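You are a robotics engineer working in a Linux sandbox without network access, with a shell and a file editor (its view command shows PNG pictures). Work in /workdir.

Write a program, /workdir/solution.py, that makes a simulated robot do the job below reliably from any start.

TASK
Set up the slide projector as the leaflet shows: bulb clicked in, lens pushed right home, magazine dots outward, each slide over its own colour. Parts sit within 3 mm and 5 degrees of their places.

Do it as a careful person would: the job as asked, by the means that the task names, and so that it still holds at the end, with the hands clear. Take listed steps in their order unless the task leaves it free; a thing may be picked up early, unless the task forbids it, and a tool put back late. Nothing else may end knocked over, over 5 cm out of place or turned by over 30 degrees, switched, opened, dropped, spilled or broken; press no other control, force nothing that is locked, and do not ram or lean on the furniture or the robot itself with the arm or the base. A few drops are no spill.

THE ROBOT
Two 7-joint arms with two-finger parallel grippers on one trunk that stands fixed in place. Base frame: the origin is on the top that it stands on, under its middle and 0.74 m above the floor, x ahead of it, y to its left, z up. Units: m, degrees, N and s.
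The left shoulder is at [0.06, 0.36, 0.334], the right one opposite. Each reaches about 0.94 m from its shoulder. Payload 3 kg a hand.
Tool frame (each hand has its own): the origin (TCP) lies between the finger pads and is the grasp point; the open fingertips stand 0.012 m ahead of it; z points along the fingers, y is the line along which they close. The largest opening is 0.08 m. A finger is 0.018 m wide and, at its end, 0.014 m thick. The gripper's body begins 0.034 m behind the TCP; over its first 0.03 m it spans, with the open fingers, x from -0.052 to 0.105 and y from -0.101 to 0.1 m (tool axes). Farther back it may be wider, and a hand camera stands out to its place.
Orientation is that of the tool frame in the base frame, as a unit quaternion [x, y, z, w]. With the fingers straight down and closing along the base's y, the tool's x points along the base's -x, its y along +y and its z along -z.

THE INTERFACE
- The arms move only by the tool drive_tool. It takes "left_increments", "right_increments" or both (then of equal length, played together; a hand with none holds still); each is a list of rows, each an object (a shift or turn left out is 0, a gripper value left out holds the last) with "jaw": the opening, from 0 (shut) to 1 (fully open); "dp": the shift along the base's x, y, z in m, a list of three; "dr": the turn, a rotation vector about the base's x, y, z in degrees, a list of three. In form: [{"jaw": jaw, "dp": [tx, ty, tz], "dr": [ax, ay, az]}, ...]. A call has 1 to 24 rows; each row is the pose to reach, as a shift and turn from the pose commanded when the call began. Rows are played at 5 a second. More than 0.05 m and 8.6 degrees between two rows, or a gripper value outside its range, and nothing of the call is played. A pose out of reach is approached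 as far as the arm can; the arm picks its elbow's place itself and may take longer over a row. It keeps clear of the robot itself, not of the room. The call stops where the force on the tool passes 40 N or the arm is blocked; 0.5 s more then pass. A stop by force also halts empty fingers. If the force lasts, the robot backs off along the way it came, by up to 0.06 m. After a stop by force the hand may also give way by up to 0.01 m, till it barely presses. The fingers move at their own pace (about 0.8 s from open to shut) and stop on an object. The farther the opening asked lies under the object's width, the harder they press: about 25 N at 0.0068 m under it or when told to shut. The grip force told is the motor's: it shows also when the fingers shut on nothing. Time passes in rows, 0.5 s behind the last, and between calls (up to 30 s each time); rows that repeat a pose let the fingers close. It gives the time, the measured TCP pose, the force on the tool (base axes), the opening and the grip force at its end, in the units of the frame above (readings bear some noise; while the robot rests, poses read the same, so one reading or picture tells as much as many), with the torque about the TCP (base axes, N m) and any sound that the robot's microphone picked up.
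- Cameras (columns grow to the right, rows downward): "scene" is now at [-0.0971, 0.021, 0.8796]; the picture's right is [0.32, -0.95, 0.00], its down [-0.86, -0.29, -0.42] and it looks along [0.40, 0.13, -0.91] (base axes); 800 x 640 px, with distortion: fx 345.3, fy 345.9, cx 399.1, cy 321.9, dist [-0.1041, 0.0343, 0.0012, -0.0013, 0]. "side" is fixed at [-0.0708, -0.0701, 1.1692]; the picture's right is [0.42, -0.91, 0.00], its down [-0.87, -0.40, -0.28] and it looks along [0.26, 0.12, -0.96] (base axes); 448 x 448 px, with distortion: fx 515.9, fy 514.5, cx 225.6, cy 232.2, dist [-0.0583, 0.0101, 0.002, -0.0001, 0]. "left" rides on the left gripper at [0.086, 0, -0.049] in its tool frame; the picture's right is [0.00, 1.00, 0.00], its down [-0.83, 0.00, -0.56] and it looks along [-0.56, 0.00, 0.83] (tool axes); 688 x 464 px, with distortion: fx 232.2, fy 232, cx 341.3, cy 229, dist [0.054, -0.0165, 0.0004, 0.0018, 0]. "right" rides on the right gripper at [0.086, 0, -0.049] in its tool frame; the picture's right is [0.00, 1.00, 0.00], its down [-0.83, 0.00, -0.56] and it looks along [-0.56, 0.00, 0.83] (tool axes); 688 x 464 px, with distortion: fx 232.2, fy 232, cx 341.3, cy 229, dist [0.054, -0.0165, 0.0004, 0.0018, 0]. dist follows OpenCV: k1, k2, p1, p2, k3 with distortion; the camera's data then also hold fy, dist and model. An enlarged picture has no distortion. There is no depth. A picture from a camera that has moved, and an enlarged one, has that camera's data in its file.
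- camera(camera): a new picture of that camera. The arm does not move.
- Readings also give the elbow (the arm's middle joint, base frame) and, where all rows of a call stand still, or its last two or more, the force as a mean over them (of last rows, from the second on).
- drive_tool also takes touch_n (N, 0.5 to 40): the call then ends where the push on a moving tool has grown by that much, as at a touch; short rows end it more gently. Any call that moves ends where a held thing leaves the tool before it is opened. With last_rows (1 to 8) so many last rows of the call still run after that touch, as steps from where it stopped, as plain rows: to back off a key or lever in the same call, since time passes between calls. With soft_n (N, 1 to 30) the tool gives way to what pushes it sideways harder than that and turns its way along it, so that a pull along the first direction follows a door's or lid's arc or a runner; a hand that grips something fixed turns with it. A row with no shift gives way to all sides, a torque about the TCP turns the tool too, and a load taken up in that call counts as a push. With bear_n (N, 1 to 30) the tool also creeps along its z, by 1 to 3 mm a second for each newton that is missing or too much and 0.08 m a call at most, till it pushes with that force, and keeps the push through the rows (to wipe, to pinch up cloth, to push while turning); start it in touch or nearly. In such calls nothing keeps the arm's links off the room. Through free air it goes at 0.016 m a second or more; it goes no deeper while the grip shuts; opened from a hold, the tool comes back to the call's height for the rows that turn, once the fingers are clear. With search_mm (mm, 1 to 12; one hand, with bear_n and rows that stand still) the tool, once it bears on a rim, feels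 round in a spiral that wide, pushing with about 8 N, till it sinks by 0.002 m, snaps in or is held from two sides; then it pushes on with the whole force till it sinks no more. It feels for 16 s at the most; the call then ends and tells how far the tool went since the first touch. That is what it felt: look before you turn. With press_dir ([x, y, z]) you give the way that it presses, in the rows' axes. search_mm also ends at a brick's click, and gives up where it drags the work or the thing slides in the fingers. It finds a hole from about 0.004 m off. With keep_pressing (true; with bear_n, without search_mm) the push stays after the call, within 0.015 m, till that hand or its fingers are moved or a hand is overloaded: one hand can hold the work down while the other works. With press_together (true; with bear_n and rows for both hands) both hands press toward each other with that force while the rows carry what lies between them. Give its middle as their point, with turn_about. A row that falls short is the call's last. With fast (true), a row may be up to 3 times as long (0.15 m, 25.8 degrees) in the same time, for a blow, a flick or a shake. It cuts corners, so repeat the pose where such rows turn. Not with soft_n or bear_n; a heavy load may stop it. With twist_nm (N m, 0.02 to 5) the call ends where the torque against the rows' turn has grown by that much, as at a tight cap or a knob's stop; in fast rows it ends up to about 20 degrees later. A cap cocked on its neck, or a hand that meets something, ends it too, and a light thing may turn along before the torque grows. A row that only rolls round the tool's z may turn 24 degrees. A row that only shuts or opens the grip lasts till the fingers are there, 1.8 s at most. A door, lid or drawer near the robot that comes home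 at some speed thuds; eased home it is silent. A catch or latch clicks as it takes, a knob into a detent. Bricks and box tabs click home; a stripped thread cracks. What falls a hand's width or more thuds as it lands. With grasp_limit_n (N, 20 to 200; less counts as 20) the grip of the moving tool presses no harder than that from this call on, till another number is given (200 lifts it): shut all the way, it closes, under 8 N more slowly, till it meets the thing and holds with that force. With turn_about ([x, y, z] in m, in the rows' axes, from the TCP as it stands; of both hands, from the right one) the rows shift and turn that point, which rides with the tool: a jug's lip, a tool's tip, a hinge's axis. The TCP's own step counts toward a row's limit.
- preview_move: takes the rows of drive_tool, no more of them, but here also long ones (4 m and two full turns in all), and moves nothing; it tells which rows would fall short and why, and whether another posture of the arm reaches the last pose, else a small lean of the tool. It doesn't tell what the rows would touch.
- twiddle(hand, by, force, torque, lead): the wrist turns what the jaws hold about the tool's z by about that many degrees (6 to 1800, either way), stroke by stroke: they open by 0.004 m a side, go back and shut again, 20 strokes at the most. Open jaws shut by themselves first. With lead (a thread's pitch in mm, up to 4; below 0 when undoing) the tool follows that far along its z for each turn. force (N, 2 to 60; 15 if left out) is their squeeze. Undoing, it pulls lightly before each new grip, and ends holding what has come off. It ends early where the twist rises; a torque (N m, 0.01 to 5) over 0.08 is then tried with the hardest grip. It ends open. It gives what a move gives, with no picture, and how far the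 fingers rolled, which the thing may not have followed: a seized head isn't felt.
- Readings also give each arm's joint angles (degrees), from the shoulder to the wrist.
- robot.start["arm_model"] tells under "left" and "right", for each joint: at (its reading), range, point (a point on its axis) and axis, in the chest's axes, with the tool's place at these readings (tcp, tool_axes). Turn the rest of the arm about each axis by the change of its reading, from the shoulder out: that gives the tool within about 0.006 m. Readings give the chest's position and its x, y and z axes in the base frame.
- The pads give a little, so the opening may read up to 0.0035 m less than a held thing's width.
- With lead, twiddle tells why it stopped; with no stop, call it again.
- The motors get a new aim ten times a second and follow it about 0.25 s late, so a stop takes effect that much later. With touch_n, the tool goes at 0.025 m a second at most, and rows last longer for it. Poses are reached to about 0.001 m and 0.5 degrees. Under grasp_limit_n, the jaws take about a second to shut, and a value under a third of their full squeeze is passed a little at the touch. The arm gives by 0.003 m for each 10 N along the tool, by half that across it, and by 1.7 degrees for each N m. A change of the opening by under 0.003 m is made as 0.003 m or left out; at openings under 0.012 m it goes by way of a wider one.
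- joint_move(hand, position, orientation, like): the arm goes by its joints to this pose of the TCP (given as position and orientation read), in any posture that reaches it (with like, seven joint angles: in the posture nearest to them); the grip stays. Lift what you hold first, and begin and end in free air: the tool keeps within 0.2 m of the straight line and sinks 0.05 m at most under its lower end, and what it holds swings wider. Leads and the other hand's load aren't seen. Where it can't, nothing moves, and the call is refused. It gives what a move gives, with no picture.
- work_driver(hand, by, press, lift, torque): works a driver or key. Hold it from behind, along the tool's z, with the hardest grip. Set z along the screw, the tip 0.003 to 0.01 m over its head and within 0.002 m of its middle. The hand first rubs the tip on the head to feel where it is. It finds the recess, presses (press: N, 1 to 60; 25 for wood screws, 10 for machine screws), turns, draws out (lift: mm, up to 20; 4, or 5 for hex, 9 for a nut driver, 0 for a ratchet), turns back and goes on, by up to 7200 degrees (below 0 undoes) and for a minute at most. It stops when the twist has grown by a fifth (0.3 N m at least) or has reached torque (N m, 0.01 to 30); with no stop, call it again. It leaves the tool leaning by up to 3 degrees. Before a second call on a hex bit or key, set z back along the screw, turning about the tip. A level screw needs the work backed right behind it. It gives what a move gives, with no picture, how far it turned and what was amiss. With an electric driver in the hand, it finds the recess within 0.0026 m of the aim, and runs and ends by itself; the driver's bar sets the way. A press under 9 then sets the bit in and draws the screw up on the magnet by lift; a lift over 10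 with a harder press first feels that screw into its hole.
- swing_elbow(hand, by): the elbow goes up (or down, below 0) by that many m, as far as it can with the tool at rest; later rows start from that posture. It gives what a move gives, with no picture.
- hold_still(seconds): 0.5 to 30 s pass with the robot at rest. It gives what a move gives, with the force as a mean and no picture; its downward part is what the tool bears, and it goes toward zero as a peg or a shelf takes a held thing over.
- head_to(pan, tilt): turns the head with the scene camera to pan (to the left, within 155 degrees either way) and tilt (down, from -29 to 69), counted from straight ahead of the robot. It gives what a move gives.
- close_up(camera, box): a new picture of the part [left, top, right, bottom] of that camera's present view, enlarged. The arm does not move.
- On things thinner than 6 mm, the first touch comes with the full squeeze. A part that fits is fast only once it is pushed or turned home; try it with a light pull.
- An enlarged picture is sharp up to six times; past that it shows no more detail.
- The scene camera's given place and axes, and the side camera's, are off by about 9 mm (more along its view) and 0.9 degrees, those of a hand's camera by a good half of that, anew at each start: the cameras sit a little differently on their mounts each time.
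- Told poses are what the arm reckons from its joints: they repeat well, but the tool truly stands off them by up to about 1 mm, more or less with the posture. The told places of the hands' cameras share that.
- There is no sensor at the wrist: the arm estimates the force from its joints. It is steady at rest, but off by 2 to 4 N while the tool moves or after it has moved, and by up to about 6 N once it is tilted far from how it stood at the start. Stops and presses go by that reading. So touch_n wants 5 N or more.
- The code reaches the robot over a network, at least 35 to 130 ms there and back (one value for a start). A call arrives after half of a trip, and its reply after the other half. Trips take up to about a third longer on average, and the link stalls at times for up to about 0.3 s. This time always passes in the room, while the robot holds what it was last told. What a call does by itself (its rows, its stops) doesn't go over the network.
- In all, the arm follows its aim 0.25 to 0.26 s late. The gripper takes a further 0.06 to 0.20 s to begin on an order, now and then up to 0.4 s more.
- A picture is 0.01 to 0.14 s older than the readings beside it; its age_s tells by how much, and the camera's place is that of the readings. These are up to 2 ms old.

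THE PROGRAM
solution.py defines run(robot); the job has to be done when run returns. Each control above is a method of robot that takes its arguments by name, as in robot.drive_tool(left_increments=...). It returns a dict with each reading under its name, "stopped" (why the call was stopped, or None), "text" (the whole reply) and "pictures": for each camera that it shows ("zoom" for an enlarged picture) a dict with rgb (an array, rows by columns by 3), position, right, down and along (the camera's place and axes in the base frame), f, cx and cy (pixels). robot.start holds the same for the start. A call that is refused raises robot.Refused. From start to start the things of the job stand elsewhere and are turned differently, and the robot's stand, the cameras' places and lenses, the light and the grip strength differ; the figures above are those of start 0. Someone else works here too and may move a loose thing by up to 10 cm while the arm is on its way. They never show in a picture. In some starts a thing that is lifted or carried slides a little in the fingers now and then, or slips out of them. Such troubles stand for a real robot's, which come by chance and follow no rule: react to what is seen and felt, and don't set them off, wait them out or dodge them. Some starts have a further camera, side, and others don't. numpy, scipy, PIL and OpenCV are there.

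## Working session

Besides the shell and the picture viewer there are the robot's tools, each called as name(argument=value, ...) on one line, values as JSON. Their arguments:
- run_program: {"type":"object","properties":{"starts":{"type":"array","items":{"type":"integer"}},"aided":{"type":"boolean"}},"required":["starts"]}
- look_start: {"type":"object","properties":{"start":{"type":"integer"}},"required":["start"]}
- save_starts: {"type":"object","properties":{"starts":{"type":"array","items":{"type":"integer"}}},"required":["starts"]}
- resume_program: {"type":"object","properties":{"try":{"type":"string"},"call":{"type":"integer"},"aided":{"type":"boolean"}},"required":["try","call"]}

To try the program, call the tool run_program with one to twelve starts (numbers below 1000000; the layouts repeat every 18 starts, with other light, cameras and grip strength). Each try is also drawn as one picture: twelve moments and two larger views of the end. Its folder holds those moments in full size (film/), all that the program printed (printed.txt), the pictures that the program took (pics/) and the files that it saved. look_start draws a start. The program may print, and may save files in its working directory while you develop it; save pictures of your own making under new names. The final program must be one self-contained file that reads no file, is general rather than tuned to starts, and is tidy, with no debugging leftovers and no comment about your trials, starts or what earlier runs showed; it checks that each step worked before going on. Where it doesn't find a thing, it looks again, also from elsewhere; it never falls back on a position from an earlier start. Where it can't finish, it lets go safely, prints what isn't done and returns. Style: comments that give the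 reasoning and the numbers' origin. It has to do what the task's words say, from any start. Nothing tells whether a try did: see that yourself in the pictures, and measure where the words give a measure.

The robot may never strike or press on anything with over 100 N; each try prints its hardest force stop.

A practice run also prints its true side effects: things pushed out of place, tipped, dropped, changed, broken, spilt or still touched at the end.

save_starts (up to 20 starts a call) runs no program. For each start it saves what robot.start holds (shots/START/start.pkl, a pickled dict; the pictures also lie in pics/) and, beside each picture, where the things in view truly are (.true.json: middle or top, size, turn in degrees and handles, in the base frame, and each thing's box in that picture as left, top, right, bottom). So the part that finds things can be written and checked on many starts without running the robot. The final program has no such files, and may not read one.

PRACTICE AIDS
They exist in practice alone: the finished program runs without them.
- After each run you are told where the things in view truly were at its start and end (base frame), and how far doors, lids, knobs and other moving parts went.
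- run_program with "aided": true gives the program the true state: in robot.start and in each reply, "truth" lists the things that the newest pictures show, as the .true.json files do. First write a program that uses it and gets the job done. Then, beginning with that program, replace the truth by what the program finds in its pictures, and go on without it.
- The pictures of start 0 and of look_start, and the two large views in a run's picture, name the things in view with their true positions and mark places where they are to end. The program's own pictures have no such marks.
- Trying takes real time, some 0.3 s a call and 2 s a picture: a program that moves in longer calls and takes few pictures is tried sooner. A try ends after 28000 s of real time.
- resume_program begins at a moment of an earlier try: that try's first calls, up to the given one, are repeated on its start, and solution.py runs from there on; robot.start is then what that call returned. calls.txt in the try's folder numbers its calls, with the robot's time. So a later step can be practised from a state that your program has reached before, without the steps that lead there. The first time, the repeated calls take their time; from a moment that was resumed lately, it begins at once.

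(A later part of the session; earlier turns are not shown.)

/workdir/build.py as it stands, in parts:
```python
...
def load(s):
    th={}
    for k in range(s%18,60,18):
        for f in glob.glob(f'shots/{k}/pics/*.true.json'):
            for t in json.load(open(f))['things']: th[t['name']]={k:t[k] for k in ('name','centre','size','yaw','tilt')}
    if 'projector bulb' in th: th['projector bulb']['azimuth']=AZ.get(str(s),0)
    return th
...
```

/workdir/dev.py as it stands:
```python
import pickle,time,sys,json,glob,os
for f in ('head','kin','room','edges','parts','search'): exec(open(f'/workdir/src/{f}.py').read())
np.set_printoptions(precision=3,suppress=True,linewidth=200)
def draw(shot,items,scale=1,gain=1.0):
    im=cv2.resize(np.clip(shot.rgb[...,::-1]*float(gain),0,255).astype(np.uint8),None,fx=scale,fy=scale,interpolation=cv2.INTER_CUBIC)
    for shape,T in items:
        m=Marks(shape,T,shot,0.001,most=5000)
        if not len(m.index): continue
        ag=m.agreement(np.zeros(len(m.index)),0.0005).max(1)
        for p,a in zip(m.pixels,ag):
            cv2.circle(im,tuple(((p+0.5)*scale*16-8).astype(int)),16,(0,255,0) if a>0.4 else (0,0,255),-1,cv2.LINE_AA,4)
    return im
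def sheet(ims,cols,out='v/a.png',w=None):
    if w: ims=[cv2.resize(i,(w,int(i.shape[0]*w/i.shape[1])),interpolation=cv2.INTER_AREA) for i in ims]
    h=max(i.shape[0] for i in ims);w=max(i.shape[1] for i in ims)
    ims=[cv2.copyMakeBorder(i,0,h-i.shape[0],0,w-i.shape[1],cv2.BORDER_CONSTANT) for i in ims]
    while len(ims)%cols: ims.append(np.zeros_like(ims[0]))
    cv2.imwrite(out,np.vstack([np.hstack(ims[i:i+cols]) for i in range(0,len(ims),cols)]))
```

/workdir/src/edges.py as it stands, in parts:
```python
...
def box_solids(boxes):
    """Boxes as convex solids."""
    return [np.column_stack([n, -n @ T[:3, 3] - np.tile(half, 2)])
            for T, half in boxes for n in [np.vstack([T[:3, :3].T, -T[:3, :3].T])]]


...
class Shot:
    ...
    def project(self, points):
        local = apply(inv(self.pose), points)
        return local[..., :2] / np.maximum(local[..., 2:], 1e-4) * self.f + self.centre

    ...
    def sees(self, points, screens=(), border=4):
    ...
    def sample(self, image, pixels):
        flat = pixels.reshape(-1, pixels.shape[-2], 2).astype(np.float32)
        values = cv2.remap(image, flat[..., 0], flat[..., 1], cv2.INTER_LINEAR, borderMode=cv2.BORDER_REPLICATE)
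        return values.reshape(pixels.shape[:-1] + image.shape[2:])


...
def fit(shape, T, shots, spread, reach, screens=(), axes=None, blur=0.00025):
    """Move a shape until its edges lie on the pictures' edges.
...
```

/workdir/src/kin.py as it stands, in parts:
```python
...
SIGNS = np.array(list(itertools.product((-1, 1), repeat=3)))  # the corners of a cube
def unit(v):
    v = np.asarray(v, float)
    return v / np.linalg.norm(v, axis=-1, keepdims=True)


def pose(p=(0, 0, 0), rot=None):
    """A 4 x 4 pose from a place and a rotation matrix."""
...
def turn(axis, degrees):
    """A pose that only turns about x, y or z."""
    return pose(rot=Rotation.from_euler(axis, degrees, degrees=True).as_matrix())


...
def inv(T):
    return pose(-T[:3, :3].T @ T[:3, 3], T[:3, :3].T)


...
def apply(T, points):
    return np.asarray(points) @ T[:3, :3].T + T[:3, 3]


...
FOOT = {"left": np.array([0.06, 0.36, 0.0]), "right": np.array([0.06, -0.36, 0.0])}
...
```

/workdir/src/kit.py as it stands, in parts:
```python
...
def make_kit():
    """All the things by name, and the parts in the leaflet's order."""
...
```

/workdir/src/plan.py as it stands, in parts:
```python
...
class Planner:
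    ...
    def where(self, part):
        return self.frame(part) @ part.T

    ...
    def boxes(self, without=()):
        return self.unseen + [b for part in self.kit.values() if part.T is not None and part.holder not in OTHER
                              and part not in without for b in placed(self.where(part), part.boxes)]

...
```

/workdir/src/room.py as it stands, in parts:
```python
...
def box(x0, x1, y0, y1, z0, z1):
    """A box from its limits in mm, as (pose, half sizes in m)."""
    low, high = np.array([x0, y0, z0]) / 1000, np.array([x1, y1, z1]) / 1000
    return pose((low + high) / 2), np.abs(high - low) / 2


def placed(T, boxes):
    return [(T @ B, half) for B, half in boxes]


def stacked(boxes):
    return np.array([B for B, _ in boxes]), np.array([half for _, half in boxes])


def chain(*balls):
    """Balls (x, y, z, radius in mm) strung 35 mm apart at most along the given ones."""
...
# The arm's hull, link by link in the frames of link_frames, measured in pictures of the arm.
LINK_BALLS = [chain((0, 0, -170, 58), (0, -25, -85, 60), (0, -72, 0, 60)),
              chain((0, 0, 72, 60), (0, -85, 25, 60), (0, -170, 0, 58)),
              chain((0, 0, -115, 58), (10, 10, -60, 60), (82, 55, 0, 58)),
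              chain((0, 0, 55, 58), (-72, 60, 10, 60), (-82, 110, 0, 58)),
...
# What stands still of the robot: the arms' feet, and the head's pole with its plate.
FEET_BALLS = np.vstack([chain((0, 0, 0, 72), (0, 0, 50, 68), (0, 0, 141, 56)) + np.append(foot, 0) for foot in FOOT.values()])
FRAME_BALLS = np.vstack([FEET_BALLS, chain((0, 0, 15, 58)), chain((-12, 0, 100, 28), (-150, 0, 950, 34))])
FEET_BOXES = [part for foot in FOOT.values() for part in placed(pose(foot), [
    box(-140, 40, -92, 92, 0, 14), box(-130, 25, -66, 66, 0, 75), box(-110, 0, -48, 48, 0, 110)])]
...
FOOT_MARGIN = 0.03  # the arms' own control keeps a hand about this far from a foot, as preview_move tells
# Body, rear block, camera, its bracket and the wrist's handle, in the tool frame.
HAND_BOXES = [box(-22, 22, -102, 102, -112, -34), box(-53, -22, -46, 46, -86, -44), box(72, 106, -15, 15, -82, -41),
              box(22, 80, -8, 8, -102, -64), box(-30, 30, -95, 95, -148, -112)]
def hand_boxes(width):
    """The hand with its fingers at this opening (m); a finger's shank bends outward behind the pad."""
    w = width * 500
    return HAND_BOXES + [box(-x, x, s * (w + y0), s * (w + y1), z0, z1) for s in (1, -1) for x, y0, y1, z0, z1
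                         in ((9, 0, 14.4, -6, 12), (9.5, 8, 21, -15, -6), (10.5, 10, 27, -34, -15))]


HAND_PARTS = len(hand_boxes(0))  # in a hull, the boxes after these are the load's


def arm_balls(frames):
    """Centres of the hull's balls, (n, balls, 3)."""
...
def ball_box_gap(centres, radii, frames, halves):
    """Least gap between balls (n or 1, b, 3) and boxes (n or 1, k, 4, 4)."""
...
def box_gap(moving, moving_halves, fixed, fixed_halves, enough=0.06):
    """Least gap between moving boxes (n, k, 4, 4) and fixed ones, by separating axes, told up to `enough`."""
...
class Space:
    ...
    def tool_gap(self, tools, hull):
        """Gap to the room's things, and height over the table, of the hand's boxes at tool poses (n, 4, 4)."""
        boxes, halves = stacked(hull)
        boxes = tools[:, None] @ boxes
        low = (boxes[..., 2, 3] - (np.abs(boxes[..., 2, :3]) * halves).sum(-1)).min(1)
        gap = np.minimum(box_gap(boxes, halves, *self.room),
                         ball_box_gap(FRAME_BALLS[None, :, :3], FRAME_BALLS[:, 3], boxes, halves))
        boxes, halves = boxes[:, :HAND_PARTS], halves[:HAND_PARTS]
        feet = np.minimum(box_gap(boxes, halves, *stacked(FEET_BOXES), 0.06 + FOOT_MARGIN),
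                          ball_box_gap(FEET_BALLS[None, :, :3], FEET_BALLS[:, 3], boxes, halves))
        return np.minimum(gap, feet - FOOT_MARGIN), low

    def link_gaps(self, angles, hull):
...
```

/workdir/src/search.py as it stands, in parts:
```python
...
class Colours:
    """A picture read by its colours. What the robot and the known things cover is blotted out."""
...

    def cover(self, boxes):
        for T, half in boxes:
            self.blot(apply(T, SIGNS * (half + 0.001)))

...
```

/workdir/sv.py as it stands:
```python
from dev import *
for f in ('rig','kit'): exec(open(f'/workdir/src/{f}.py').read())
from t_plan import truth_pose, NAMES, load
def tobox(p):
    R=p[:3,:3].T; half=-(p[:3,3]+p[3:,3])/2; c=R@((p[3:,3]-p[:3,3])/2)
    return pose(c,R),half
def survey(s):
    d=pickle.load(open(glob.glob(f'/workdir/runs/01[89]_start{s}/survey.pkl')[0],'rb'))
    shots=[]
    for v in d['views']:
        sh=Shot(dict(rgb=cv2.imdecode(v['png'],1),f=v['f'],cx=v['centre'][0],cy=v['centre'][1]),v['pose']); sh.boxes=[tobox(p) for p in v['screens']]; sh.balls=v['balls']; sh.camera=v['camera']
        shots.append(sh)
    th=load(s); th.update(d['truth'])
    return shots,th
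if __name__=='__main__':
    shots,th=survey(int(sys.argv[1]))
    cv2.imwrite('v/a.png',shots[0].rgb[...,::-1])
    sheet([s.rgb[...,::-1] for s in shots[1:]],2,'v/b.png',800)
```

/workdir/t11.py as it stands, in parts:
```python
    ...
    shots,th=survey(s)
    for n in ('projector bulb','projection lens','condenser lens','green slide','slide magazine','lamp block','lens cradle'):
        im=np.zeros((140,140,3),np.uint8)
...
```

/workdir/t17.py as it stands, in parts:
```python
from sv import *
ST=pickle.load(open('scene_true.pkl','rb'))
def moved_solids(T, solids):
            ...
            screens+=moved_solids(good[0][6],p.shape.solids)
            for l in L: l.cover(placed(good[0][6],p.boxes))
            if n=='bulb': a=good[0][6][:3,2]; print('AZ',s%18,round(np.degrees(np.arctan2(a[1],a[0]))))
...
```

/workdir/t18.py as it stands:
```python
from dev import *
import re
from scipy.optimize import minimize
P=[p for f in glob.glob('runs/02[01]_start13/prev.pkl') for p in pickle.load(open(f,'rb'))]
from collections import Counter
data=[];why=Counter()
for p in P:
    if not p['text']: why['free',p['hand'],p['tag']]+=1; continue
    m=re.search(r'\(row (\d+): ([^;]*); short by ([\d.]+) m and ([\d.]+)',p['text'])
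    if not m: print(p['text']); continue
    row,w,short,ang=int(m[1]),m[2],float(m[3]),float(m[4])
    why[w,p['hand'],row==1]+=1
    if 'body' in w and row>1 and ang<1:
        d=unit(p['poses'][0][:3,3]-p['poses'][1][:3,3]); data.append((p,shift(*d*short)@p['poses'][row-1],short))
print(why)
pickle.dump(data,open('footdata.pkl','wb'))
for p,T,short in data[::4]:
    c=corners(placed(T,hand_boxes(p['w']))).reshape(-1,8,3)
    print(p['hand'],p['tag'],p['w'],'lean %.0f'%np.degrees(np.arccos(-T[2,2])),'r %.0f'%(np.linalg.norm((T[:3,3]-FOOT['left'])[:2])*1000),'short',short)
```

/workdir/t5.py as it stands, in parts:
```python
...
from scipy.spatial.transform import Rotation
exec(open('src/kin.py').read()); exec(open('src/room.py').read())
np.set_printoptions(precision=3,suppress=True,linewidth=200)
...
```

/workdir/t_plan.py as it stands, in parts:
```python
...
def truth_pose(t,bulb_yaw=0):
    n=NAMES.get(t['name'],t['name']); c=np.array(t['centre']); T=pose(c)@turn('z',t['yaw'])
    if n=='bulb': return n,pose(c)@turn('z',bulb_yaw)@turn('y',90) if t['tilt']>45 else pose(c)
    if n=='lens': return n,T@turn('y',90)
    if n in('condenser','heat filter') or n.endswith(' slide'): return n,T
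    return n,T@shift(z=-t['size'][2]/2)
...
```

```bash
cd /workdir && python3 t18.py | head -1 && cat > t19.py <<'EOF'
from dev import *
data=pickle.load(open('footdata.pkl','rb'))
def edgepts(boxes):
    out=[]
    for T,h in boxes:
        pts=[s*h*np.where(np.arange(3)==i,t,1) for i in range(3) for s in SIGNS[SIGNS[:,i]>0] for t in np.linspace(-1,1,21)]
        out.append(apply(T,np.array(pts)))
    return np.array(out)
outline=[(72,0),(69,20),(60.5,37.5),(48,52.5),(34.5,62.5),(24,69.5),(15,83),(9,90),(3,94),(-5,94),(-135,68),(-146,51),(-152,33),(-154.5,15)]
pl=[(x,s*y,z) for x,y in outline for s in(1,-1) for z in((0,14) if x<25 else (0,))]
top=[(56*np.cos(a),56*np.sin(a),141) for a in np.arange(32)*np.pi/16]
H=ConvexHull(np.array(pl+top+[(-110,s*40,105) for s in(1,-1)])/1000).equations
rows=[]
for p,T,short in data:
    pts=edgepts(placed(T,hand_boxes(p['w'])))-FOOT['left']
    g=(pts@H[:,:3].T+H[:,3]).max(-1)
    # above the foot: cylinder r=56
    rad=np.linalg.norm(pts[...,:2],axis=-1)
    g=np.minimum(g,rad-0.056)
    gm=g.min(1)*1000
    k=gm[:5].argmin(); q=pts[k,g[k].argmin()]
    rows.append((p['tag'][1],p['tag'][0],p['hand'],np.degrees(np.arccos(-T[2,2])),gm[:5].round(),gm[5:].min().round(),k,round(q[2]*1000),round(np.hypot(*q[:2])*1000),round(np.degrees(np.arctan2(q[1],q[0])))))
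rows.sort(key=lambda r:(r[0],r[1],r[3]))
for r in rows[::4]: print(r[0],r[1],r[2],'lean %.0f'%r[3],*r[4:])
EOF
python3 t19.py
```

```text
Counter({("the arm would meet the robot's body", 'left', False): 195, ("the arm would meet the robot's body", 'right', False): 142, ('joint 4, 7 at its end (1 is at the shoulder)', 'left', False): 44, ("the arm would meet the robot's body", 'right', True): 29, ('joint 2, 5 at its end (1 is at the shoulder)', 'right', True): 4, ('joint 5 at its end (1 is at the shoulder)', 'right', True): 2, ('the arm would meet the other arm', 'right', False): 2, ('joint 4 at its end (1 is at the shoulder)', 'left', False): 1, ('joint 5 at its end (1 is at the shoulder)', 'right', False): 1})
0 -90 right lean 17 [ 86. 128.  22.  57. 122.] 77.0 2 88 94 -94
0 -90 right lean 28 [ 79. 117.  24.  59. 128.] 58.0 2 107 91 -97
0 -90 right lean 33 [ 75. 111.  25.  60. 129.] 49.0 2 115 90 -88
0 -90 right lean 40 [ 66.  99.  25.  59. 127.] 44.0 2 119 89 -89
0 -80 left lean 30 [ 76. 113.  23.  58. 127.] 54.0 2 102 92 -88
0 -80 left lean 36 [ 71. 106.  25.  59. 127.] 43.0 2 113 90 -82
0 -80 left lean 47 [ 65.  95.  31.  64. 130.] 34.0 2 129 92 -74
0 -80 left lean 55 [ 55.  81.  30.  62. 124.] 28.0 2 127 91 -72
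0 -70 right lean 22 [ 94. 135.  28.  63. 131.] 79.0 2 97 97 -75
0 -70 right lean 29 [ 91. 132.  29.  64. 133.] 78.0 2 101 95 -67
0 -70 right lean 33 [ 76. 113.  26.  61. 129.] 51.0 2 109 93 -81
0 -70 right lean 43 [ 59.  90.  27.  61. 123.] 40.0 2 119 89 -74
0 -70 right lean 48 [ 63.  91.  31.  63. 129.] 31.0 2 130 91 -71
0 -70 right lean 55 [ 49.  72.  29.  59. 120.] 10.0 2 124 91 -80
0 -55 left lean 35 [ 74. 113.  31.  66. 128.] 65.0 2 116 91 -53
0 -55 left lean 48 [ 73. 105.  34.  67. 135.] 42.0 2 127 93 -59
0 -55 left lean 53 [ 70. 101.  34.  67. 134.] 37.0 2 128 93 -53
0 -55 left lean 60 [ 49.  74.  33.  64. 121.] 10.0 2 125 93 -64
0 -45 right lean 28 [ 98. 140.  34.  69. 137.] 82.0 2 110 95 -52
0 -45 right lean 30 [ 95. 136.  34.  70. 134.] 78.0 2 113 94 -48
0 -45 right lean 33 [ 94. 134.  33.  68. 136.] 75.0 2 115 92 -43
0 -45 right lean 45 [ 73. 108.  34.  69. 133.] 48.0 2 126 92 -47
0 -45 right lean 53 [ 67.  98.  34.  68. 132.] 38.0 2 122 93 -54
0 -45 right lean 58 [ 67.  96.  36.  69. 133.] 34.0 2 135 93 -39
0 -25 left lean 32 [ 90. 130.  32.  67. 132.] 71.0 2 107 92 -25
0 -25 left lean 41 [ 84. 121.  32.  67. 136.] 60.0 2 114 91 -34
0 -25 left lean 46 [ 78. 112.  32.  67. 134.] 51.0 2 120 90 -19
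0 10 left lean 26 [ 96. 138.  30.  65. 131.] 82.0 2 104 90 10
0 10 left lean 31 [ 89. 130.  29.  65. 130.] 73.0 2 109 89 6
0 10 left lean 44 [ 77. 112.  29.  63. 131.] 49.0 2 123 87 16
0 10 left lean 53 [ 69. 100.  32.  66. 132.] 36.0 2 132 89 0
0 45 left lean 26 [ 84. 127.  25.  60. 125.] 72.0 2 106 86 49
0 45 left lean 37 [ 71. 111.  23.  58. 123.] 53.0 2 110 82 46
0 45 left lean 41 [ 74. 111.  24.  59. 126.] 50.0 2 121 82 44
0 45 left lean 54 [ 61.  91.  27.  60. 125.] 27.0 2 133 83 37
0 70 left lean 33 [ 66. 102.  16.  51. 119.] 40.0 2 116 79 72
0 70 left lean 38 [ 58.  92.  14.  48. 116.] 31.0 2 110 79 78
0 70 left lean 47 [ 63.  94.  26.  59. 126.] 30.0 2 129 85 63
0 70 left lean 54 [ 51.  79.  22.  54. 118.] 15.0 2 129 81 63
0 90 left lean 34 [ 60.  96.  12.  47. 114.] 34.0 2 113 77 89
0 90 left lean 40 [ 54.  86.  14.  47. 115.] 22.0 2 121 77 91
0 90 left lean 54 [ 39.  63.  18.  49. 110.] 0.0 2 133 77 87
0 110 left lean 30 [ 54. 100.  17.  52. 110.] 45.0 2 102 89 119
0 110 left lean 42 [20. 65.  9. 43. 85.] 15.0 2 120 74 116
0 110 left lean 49 [ 36.  66.  14.  46. 107.] 6.0 2 128 78 121
0 110 left lean 55 [ 42.  65.  22.  53. 113.] 2.0 2 133 81 100
180 -90 right lean 7 [ 42.  20. 139. 100.  63.] 48.0 1 64 101 -112
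180 -90 right lean 17 [ 46.  26. 128. 100.  83.] 33.0 1 81 101 -98
180 -90 right lean 22 [ 46.  28. 125. 100.  88.] 34.0 1 82 102 -83
180 -90 right lean 32 [ 40.  27. 112.  92.  93.] 20.0 1 83 102 -90
180 -90 right lean 43 [35. 27. 97. 83. 97.] 5.0 1 85 101 -92
180 -90 right lean 51 [ 32.  29.  86.  77. 101.] -1.0 1 85 103 -88
180 -80 left lean 47 [ 39.  33.  93.  86. 104.] 8.0 1 93 104 -77
180 -80 left lean 55 [ 36.  33.  84.  80. 105.] 11.0 1 86 105 -75
180 -70 right lean 8 [ 50.  25. 142. 107.  72.] 45.0 1 77 101 -84
180 -70 right lean 21 [ 52.  32. 133. 105.  90.] 38.0 1 83 105 -77
180 -70 right lean 27 [ 41.  25. 118.  98.  89.] 20.0 1 82 100 -90
180 -70 right lean 34 [ 40.  28. 109.  95.  95.] 13.0 1 86 101 -87
180 -70 right lean 40 [ 40.  31. 103.  92. 100.] 9.0 1 92 103 -83
180 -70 right lean 51 [ 33.  30.  88.  81. 101.] -3.0 1 85 103 -82
180 -70 right lean 59 [ 37.  38.  81.  80. 109.] 2.0 0 57 118 -81
180 -55 left lean 48 [ 42.  35. 106.  96. 105.] 11.0 1 85 105 -71
180 -55 left lean 54 [ 36.  33.  94.  89. 105.] 3.0 1 85 106 -76
180 -45 right lean 1 [ 69.  40. 164. 117.  71.] 77.0 1 69 109 -64
180 -45 right lean 8 [ 69.  40. 164. 118.  72.] 77.0 1 65 104 -32
180 -45 right lean 18 [ 59.  36. 153. 119.  88.] 55.0 1 83 104 -63
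180 -45 right lean 25 [ 63.  42. 147. 116.  97.] 50.0 1 87 107 -59
180 -45 right lean 28 [ 61.  41. 144. 116. 100.] 47.0 1 87 108 -61
180 -45 right lean 36 [ 54.  40. 132. 111. 104.] 38.0 1 88 108 -66
180 -45 right lean 43 [ 51.  40. 121. 107. 108.] 26.0 1 96 106 -64
180 -45 right lean 53 [ 55.  49. 113. 106. 120.] 24.0 1 92 114 -60
180 -25 left lean 41 [ 55.  41. 124. 107. 106.] 30.0 1 82 104 -32
180 -25 left lean 46 [ 50.  39. 114. 102. 107.] 23.0 1 85 102 -14
180 10 left lean 38 [ 51.  36. 123. 103. 100.] 28.0 1 86 98 13
180 10 left lean 49 [ 43.  34. 103.  93. 103.] 13.0 1 79 96 26
180 10 left lean 55 [ 41.  35.  92.  89. 106.] 8.0 1 84 98 19
180 45 left lean 41 [ 49.  35. 118. 102. 101.] 25.0 1 89 97 34
180 45 left lean 54 [ 49.  42. 102.  98. 112.] 15.0 1 91 103 27
180 70 left lean 43 [35. 25. 99. 85. 94.] 8.0 1 87 95 71
180 70 left lean 53 [ 36.  32.  89.  82. 103.] -0.0 1 92 101 71
180 90 left lean 50 [21. 18. 73. 66. 89.] -2.0 1 88 90 83
180 90 left lean 58 [23. 29. 75. 71. 97.] -14.0 0 50 136 140
180 110 left lean 45 [20. 26. 95. 85. 89.] -1.0 0 64 149 151
180 110 left lean 50 [ 34.  37.  97.  90. 105.] 5.0 0 64 163 149
180 110 left lean 57 [ 31.  32.  79.  74. 104.] -8.0 0 54 115 93
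```

```bash
cd /workdir && python3 - <<'EOF'
p='src/room.py'; s=open(p).read()
s=s.replace("chain((0, 0, -170, 58), (0, -25, -85, 60), (0, -72, 0, 60)),","chain((0, 0, -170, 58), (0, -25, -85, 60), (0, -72, 0, 60), (0, -5, 0, 58)),")
s=s.replace("(10, 10, -60, 60), (82, 55, 0, 58)),","(10, 10, -60, 60), (82, 55, 0, 58), (82, 0, 0, 56)),")
a=s.index("FEET_BALLS = "); b=s.index("# Body, rear block")
s=s[:a]+'''FRAME_BALLS = np.vstack([chain((0, 0, 0, 72), (0, 0, 50, 66), (0, 0, 141, 56)) + np.append(foot, 0) for foot in FOOT.values()]
                        + [chain((0, 0, 15, 58)), chain((-12, 0, 100, 28), (-150, 0, 950, 34))])
FOOT_BOXES = [box(-154, 0, -66, 66, 0, 14), box(-130, 10, -64, 64, 0, 75), box(-110, 0, -48, 48, 0, 110)] + [
    part for side in (1, -1) for part in placed(turn("z", side * 11), [box(-125, 20, 0, side * 93.5, 0, 14),
                                                                        box(0, 32, 0, side * 82, 0, 14)])]
FRAME_BOXES = [part for foot in FOOT.values() for part in placed(pose(foot), FOOT_BOXES)] + [box(-130, 72, -30, 30, 40, 105)]
# The arms' own control keeps a hand, but not its fingers, out of a column about each foot, as preview_move tells.
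# The hand's body and rear block have to stay 12 mm farther out than its camera.
KEEP_OUT = np.vstack([chain((65, 354, 30, 87), (65, 354, 190, 87)), chain((65, -360, 30, 93), (65, -360, 190, 93))])
'''+s[b:]
s=s.replace('''HAND_PARTS = len(hand_boxes(0))  # in a hull, the boxes after these are the load's


''','')
s=s.replace('''        boxes, halves = boxes[:, :HAND_PARTS], halves[:HAND_PARTS]
        feet = np.minimum(box_gap(boxes, halves, *stacked(FEET_BOXES), 0.06 + FOOT_MARGIN),
                          ball_box_gap(FEET_BALLS[None, :, :3], FEET_BALLS[:, 3], boxes, halves))
        return np.minimum(gap, feet - FOOT_MARGIN), low
''','''        for some, more in ((np.s_[:2], 0.012), (np.s_[2:len(HAND_BOXES)], 0)):
            gap = np.minimum(gap, ball_box_gap(KEEP_OUT[None, :, :3], KEEP_OUT[:, 3] + more, boxes[:, some], halves[some]))
        return gap, low
''')
open(p,'w').write(s)
p='src/search.py'; s=open(p).read()
s=s.replace("SIGNS * (half + 0.001)","SIGNS * (half + margin)").replace("def cover(self, boxes):","def cover(self, boxes, margin=0.001):")
open(p,'w').write(s)
p='t17.py'; s=open(p).read()
s=s.replace("l.cover(placed(good[0][6],p.boxes))","l.cover(placed(good[0][6],p.boxes),0.008 if n=='leaflet' else 0.002)")
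open(p,'w').write(s)
EOF
(OMP_NUM_THREADS=1 timeout 550 python3 t17.py 36 37 38 39 40 41 42 43 44 > o1.txt &  OMP_NUM_THREADS=1 timeout 550 python3 t17.py 45 46 47 48 49 50 51 52 53 > o2.txt; wait); cat > t20.py <<'EOF'
import re,collections
L=open('o1.txt').read().split('\n')+open('o2.txt').read().split('\n')
G=collections.defaultdict(list);B=collections.defaultdict(list)
for l in L:
    if l.startswith('=='): s=l[3:]; continue
    if l.startswith('AZ'): print(l,end='; '); continue
    if not l: continue
    n=l[:12].strip(); g,b=l.split('BAD')
    for part,D in ((g,G),(b,B)):
        for m in re.finditer(r'v(\d) m([\d.]+) f([\d.]+) s([\d.]+) d(-?\d+)',part):
            if D is B and 0<=int(m[5])<60: continue
            D[n,m[1]!='0'].append((float(m[2]),float(m[3]),float(m[4]),s))
print()
for k in G:
    print(k,len(G[k]),'low m',sorted(G[k])[:3],'low f',sorted(G[k],key=lambda r:r[1])[:2]); 
    if B[k]: print('      BAD',sorted(B[k],key=lambda r:-r[0]**2*r[1])[:3])
EOF
python3 t20.py
```

```text
AZ 0 -17; AZ 1 167; AZ 2 86; AZ 3 78; AZ 4 -128; AZ 5 -73; AZ 6 -68; AZ 8 53; AZ 9 165; AZ 10 55; AZ 11 -161; AZ 12 -147; AZ 13 9; AZ 14 92; AZ 15 140; AZ 16 -178; AZ 17 -150; 
('leaflet', False) 18 low m [(0.8, 0.67, 1.0, '44'), (0.8, 0.77, 1.0, '42'), (0.81, 0.75, 1.0, '45')] low f [(0.89, 0.66, 1.0, '47'), (0.8, 0.67, 1.0, '44')]
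      BAD [(0.62, 0.33, 1.0, '49'), (0.65, 0.27, 1.0, '40'), (0.61, 0.28, 0.82, '39')]
('leaflet', True) 16 low m [(0.63, 0.58, 0.41, '53'), (0.67, 0.9, 0.46, '46'), (0.68, 0.83, 0.35, '52')] low f [(0.63, 0.58, 0.41, '53'), (0.75, 0.74, 0.47, '38')]
      BAD [(0.59, 0.64, 0.34, '51'), (0.58, 0.59, 0.41, '47'), (0.64, 0.45, 0.44, '44')]
('projector', False) 18 low m [(0.63, 0.55, 1.0, '50'), (0.64, 0.57, 1.0, '45'), (0.65, 0.61, 1.0, '53')] low f [(0.74, 0.35, 1.0, '47'), (0.76, 0.36, 1.0, '38')]
      BAD [(0.38, 0.16, 1.0, '53'), (0.42, 0.11, 1.0, '50'), (0.41, 0.11, 1.0, '47')]
('projector', True) 17 low m [(0.39, 0.26, 1.0, '40'), (0.41, 0.58, 0.95, '38'), (0.41, 0.67, 1.0, '52')] low f [(0.39, 0.26, 1.0, '40'), (0.59, 0.44, 1.0, '44')]
      BAD [(0.37, 0.16, 0.98, '46'), (0.39, 0.13, 0.99, '50'), (0.36, 0.13, 0.97, '47')]
('cover', False) 18 low m [(0.87, 0.84, 1.0, '42'), (0.89, 0.82, 1.0, '37'), (0.9, 0.8, 1.0, '44')] low f [(0.93, 0.77, 1.0, '41'), (0.97, 0.78, 1.0, '43')]
      BAD [(0.55, 0.21, 1.0, '39'), (0.5, 0.16, 1.0, '44'), (0.45, 0.16, 1.0, '36')]
('cover', True) 18 low m [(0.7, 0.86, 1.0, '52'), (0.76, 0.79, 1.0, '37'), (0.78, 0.81, 1.0, '43')] low f [(0.9, 0.75, 0.99, '50'), (0.8, 0.77, 1.0, '47')]
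      BAD [(0.46, 0.25, 1.0, '46'), (0.43, 0.19, 1.0, '53'), (0.39, 0.15, 0.92, '39')]
('magazine', False) 18 low m [(0.78, 0.53, 1.0, '52'), (0.79, 0.54, 1.0, '39'), (0.79, 0.54, 1.0, '49')] low f [(0.78, 0.53, 1.0, '52'), (0.79, 0.54, 1.0, '39')]
      BAD [(0.55, 0.22, 1.0, '36'), (0.47, 0.29, 1.0, '40'), (0.53, 0.22, 1.0, '45')]
('lens', False) 18 low m [(0.54, 0.73, 1.0, '37'), (0.57, 0.69, 1.0, '49'), (0.57, 0.75, 1.0, '44')] low f [(0.68, 0.46, 1.0, '36'), (0.79, 0.54, 1.0, '40')]
('lens', True) 11 low m [(0.54, 0.74, 0.93, '39'), (0.65, 0.43, 1.0, '36'), (0.69, 0.62, 0.89, '43')] low f [(0.65, 0.43, 1.0, '36'), (0.69, 0.62, 0.89, '43')]
      BAD [(0.41, 0.18, 0.81, '40')]
('red slide', False) 18 low m [(0.68, 0.71, 1.0, '40'), (0.68, 0.75, 1.0, '38'), (0.72, 0.62, 1.0, '39')] low f [(0.83, 0.6, 1.0, '53'), (0.72, 0.62, 1.0, '39')]
('red slide', True) 10 low m [(0.61, 0.67, 1.0, '51'), (0.65, 0.69, 1.0, '39'), (0.67, 0.8, 1.0, '50')] low f [(0.88, 0.62, 1.0, '47'), (0.84, 0.67, 1.0, '46')]
('blue slide', False) 18 low m [(0.65, 0.74, 1.0, '44'), (0.68, 0.74, 1.0, '36'), (0.69, 0.73, 1.0, '43')] low f [(0.77, 0.66, 1.0, '37'), (0.83, 0.68, 1.0, '46')]
('blue slide', True) 8 low m [(0.63, 0.66, 1.0, '51'), (0.64, 0.64, 1.0, '39'), (0.71, 0.76, 0.62, '46')] low f [(0.64, 0.64, 1.0, '39'), (0.63, 0.66, 1.0, '51')]
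('yellow slide', False) 18 low m [(0.65, 0.8, 1.0, '41'), (0.67, 0.83, 1.0, '43'), (0.69, 0.66, 1.0, '46')] low f [(0.76, 0.56, 1.0, '48'), (0.86, 0.59, 1.0, '37')]
('yellow slide', True) 13 low m [(0.6, 0.66, 0.64, '48'), (0.67, 0.83, 1.0, '45'), (0.68, 0.64, 1.0, '44')] low f [(0.85, 0.59, 1.0, '47'), (0.68, 0.64, 1.0, '44')]
      BAD [(0.31, 0.24, 1.0, '37')]
('green slide', False) 18 low m [(0.52, 0.69, 0.82, '49'), (0.68, 0.79, 1.0, '36'), (0.7, 0.7, 1.0, '40')] low f [(0.87, 0.6, 1.0, '51'), (0.81, 0.61, 1.0, '52')]
      BAD [(0.66, 0.71, 1.0, '47'), (0.65, 0.69, 1.0, '45'), (0.64, 0.7, 1.0, '41')]
('green slide', True) 11 low m [(0.6, 0.64, 1.0, '39'), (0.62, 0.65, 1.0, '50'), (0.65, 0.64, 1.0, '51')] low f [(0.6, 0.64, 1.0, '39'), (0.65, 0.64, 1.0, '51')]
      BAD [(0.69, 0.54, 1.0, '41'), (0.62, 0.64, 1.0, '49'), (0.61, 0.63, 0.9, '46')]
('heat filter', False) 18 low m [(0.58, 0.53, 0.66, '38'), (0.7, 0.58, 1.0, '52'), (0.71, 0.54, 1.0, '43')] low f [(0.82, 0.52, 1.0, '47'), (0.58, 0.53, 0.66, '38')]
('heat filter', True) 18 low m [(0.52, 0.78, 1.0, '42'), (0.53, 0.54, 1.0, '39'), (0.55, 0.49, 1.0, '50')] low f [(0.67, 0.46, 1.0, '51'), (0.61, 0.48, 1.0, '43')]
('white slide', False) 18 low m [(0.65, 0.68, 1.0, '49'), (0.66, 0.69, 1.0, '42'), (0.71, 0.69, 1.0, '37')] low f [(0.65, 0.68, 1.0, '49'), (0.71, 0.69, 1.0, '37')]
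      BAD [(0.77, 0.73, 0.37, '45'), (0.74, 0.76, 0.36, '51'), (0.79, 0.64, 0.43, '42')]
('white slide', True) 15 low m [(0.61, 0.5, 1.0, '36'), (0.63, 0.5, 1.0, '44'), (0.63, 0.66, 1.0, '50')] low f [(0.61, 0.5, 1.0, '36'), (0.63, 0.5, 1.0, '44')]
      BAD [(0.62, 0.63, 1.0, '48'), (0.55, 0.67, 1.0, '40'), (0.62, 0.5, 1.0, '45')]
('condenser', False) 15 low m [(0.7, 0.52, 1.0, '42'), (0.8, 0.5, 1.0, '39'), (0.83, 0.45, 1.0, '44')] low f [(0.89, 0.43, 1.0, '37'), (0.95, 0.43, 1.0, '52')]
      BAD [(0.78, 0.93, 0.18, '40'), (0.79, 0.9, 0.18, '50'), (0.81, 0.84, 0.2, '42')]
('bulb', False) 12 low m [(0.38, 0.53, 1.0, '39'), (0.4, 0.45, 1.0, '46'), (0.45, 0.6, 1.0, '42')] low f [(0.51, 0.44, 1.0, '41'), (0.4, 0.45, 1.0, '46')]
('bulb', True) 17 low m [(0.41, 0.58, 1.0, '51'), (0.42, 0.47, 0.96, '38'), (0.42, 0.54, 1.0, '52')] low f [(0.61, 0.34, 1.0, '50'), (0.47, 0.39, 1.0, '49')]
('lamp block', True) 17 low m [(0.6, 0.78, 1.0, '45'), (0.66, 0.58, 0.89, '53'), (0.73, 0.7, 1.0, '41')] low f [(0.87, 0.55, 1.0, '50'), (0.66, 0.58, 0.89, '53')]
      BAD [(0.68, 0.71, 1.0, '43'), (0.55, 0.23, 0.65, '51'), (0.46, 0.27, 1.0, '46')]
('condenser', True) 17 low m [(0.53, 0.73, 0.68, '38'), (0.56, 0.68, 0.36, '47'), (0.57, 0.32, 1.0, '51')] low f [(0.57, 0.32, 1.0, '51'), (0.74, 0.43, 1.0, '49')]
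      BAD [(0.67, 0.86, 0.17, '39'), (0.63, 0.62, 0.34, '36'), (0.63, 0.56, 0.71, '52')]
('lamp block', False) 14 low m [(0.8, 0.67, 0.8, '50'), (0.82, 0.66, 0.78, '40'), (0.95, 0.67, 1.0, '42')] low f [(0.98, 0.55, 1.0, '44'), (0.98, 0.56, 1.0, '38')]
      BAD [(0.47, 0.32, 0.6, '48'), (0.51, 0.22, 0.57, '37'), (0.42, 0.14, 0.7, '47')]
('magazine', True) 2 low m [(0.68, 0.53, 1.0, '52'), (0.73, 0.8, 0.89, '44')] low f [(0.68, 0.53, 1.0, '52'), (0.73, 0.8, 0.89, '44')]
      BAD [(0.64, 0.13, 1.0, '49'), (0.57, 0.14, 0.78, '41'), (0.46, 0.17, 1.0, '37')]
```

```bash
cd /workdir && python3 - <<'EOF'
import json,re
az={m[1]:int(m[2]) for m in re.finditer(r'AZ (\d+) (-?\d+)',open('o1.txt').read()+open('o2.txt').read())}
az['7']=75
json.dump(az,open('az.json','w')); print(az)
EOF
cat > t21.py <<'EOF'
from sv import *
ST=pickle.load(open('scene_true.pkl','rb')); AZ=json.load(open('az.json')); kit,_=make_kit()
acc={}; ims=[]
for s in range(36,54):
    shots,th=survey(s); shots[0].pose=ST[s]
    for k,sh in enumerate(shots):
        _,T=truth_pose(th['projector bulb'],AZ[str(s%18)])
        if not sh.sees(apply(T,np.array([[0,0,.025],[0,0,-.025]])),box_solids(FRAME_BOXES)).all(): continue
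        T,f,share=fit(kit['bulb'].shape,T,[sh],[.003,.003,.001,.5,.5,6],0.005,blur=0.0006)
        if f<0.45: continue
        C=Colours(sh)
        for c,sp in kit['bulb'].shape.spots.items(): acc.setdefault((c,k>0),[]).append(sh.sample(C.channels,sh.project(apply(T,sp))))
    sh=shots[0]; _,T=truth_pose(th['slide magazine'])
    view=unit(apply(inv(T),sh.eye))
    if abs(view[1])>0.15 and view[1]<0:
        T=fit(kit['magazine'].shape,T,[sh],[.003,.003,.001,.5,.5,3],0.005,blur=0.0006)[0]
        xs,zs=np.meshgrid(np.arange(-64,64,.25),np.arange(32,-4,-.25)); px=sh.project(apply(T,np.dstack([xs,0*xs-29,zs])/1000))
        im=sh.sample(sh.rgb,px)[...,::-1].copy(); cv2.putText(im,'%d %.2f'%(s,view[1]),(0,14),0,.5,(0,255,0)); ims.append(im)
        for i in range(5): cv2.circle(im,(int((22*(i-2)+64)*4),(32-14)*4),2,(0,0,0),-1)
        C=Colours(sh); print(s,sh.sample(C.channels,sh.project(apply(T,np.array([[22*(i-2),-29,14] for i in range(5)])/1000))).round(2).tolist())
sheet(ims,2)
for k in sorted(acc):
    v=np.vstack(acc[k]); print(k,len(v),*[np.percentile(v[:,i],(10,50,90)).round(2) for i in range(3)])
EOF
OMP_NUM_THREADS=1 python3 t21.py
```

```text
{'0': -17, '1': 167, '2': 86, '3': 78, '4': -128, '5': -73, '6': -68, '8': 53, '9': 165, '10': 55, '11': -161, '12': -147, '13': 9, '14': 92, '15': 140, '16': -178, '17': -150, '7': 75}
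41 [[4.179999828338623, 1.0800000429153442, -0.2800000011920929], [4.980000019073486, 0.25999999046325684, 0.009999999776482582], [4.389999866485596, -0.38999998569488525, -0.17000000178813934], [4.659999847412109, 1.159999966621399, 0.2800000011920929], [4.289999961853027, 0.25, 0.4000000059604645]]
43 [[4.059999942779541, 1.3600000143051147, -0.47999998927116394], [5.03000020980835, 0.23999999463558197, 0.009999999776482582], [4.260000228881836, -0.8299999833106995, -0.14000000059604645], [4.440000057220459, 1.7200000286102295, 0.5199999809265137], [4.119999885559082, 0.03999999910593033, 0.6000000238418579]]
49 [[4.150000095367432, 1.440000057220459, -0.5], [5.139999866485596, 0.23000000417232513, 0.009999999776482582], [4.389999866485596, -0.8899999856948853, -0.12999999523162842], [4.559999942779541, 1.7200000286102295, 0.5400000214576721], [4.199999809265137, 0.03999999910593033, 0.6200000047683716]]
53 [[4.119999885559082, 1.0299999713897705, -0.27000001072883606], [4.809999942779541, 0.30000001192092896, 0.0], [4.210000038146973, -0.30000001192092896, -0.17000000178813934], [4.420000076293945, 1.1299999952316284, 0.25], [4.150000095367432, 0.30000001192092896, 0.3400000035762787]]
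('black', False) 44 [3.99 4.1  4.35] [0.05 0.08 0.17] [-0.04 -0.02  0.  ]
('black', True) 120 [3.56 4.1  4.53] [0.1  0.2  0.41] [-0.04 -0.    0.02]
('brass', False) 88 [4.16 4.43 4.91] [0.83 1.04 1.36] [0.15 0.22 0.31]
('brass', True) 240 [3.92 4.4  5.08] [0.4  1.14 1.56] [0.01 0.23 0.3 ]
('glass', False) 297 [4.59 4.68 4.95] [0.13 0.21 0.26] [-0.    0.01  0.02]
('glass', True) 810 [4.31 4.64 5.06] [0.12 0.28 0.41] [-0.01  0.02  0.03]
```

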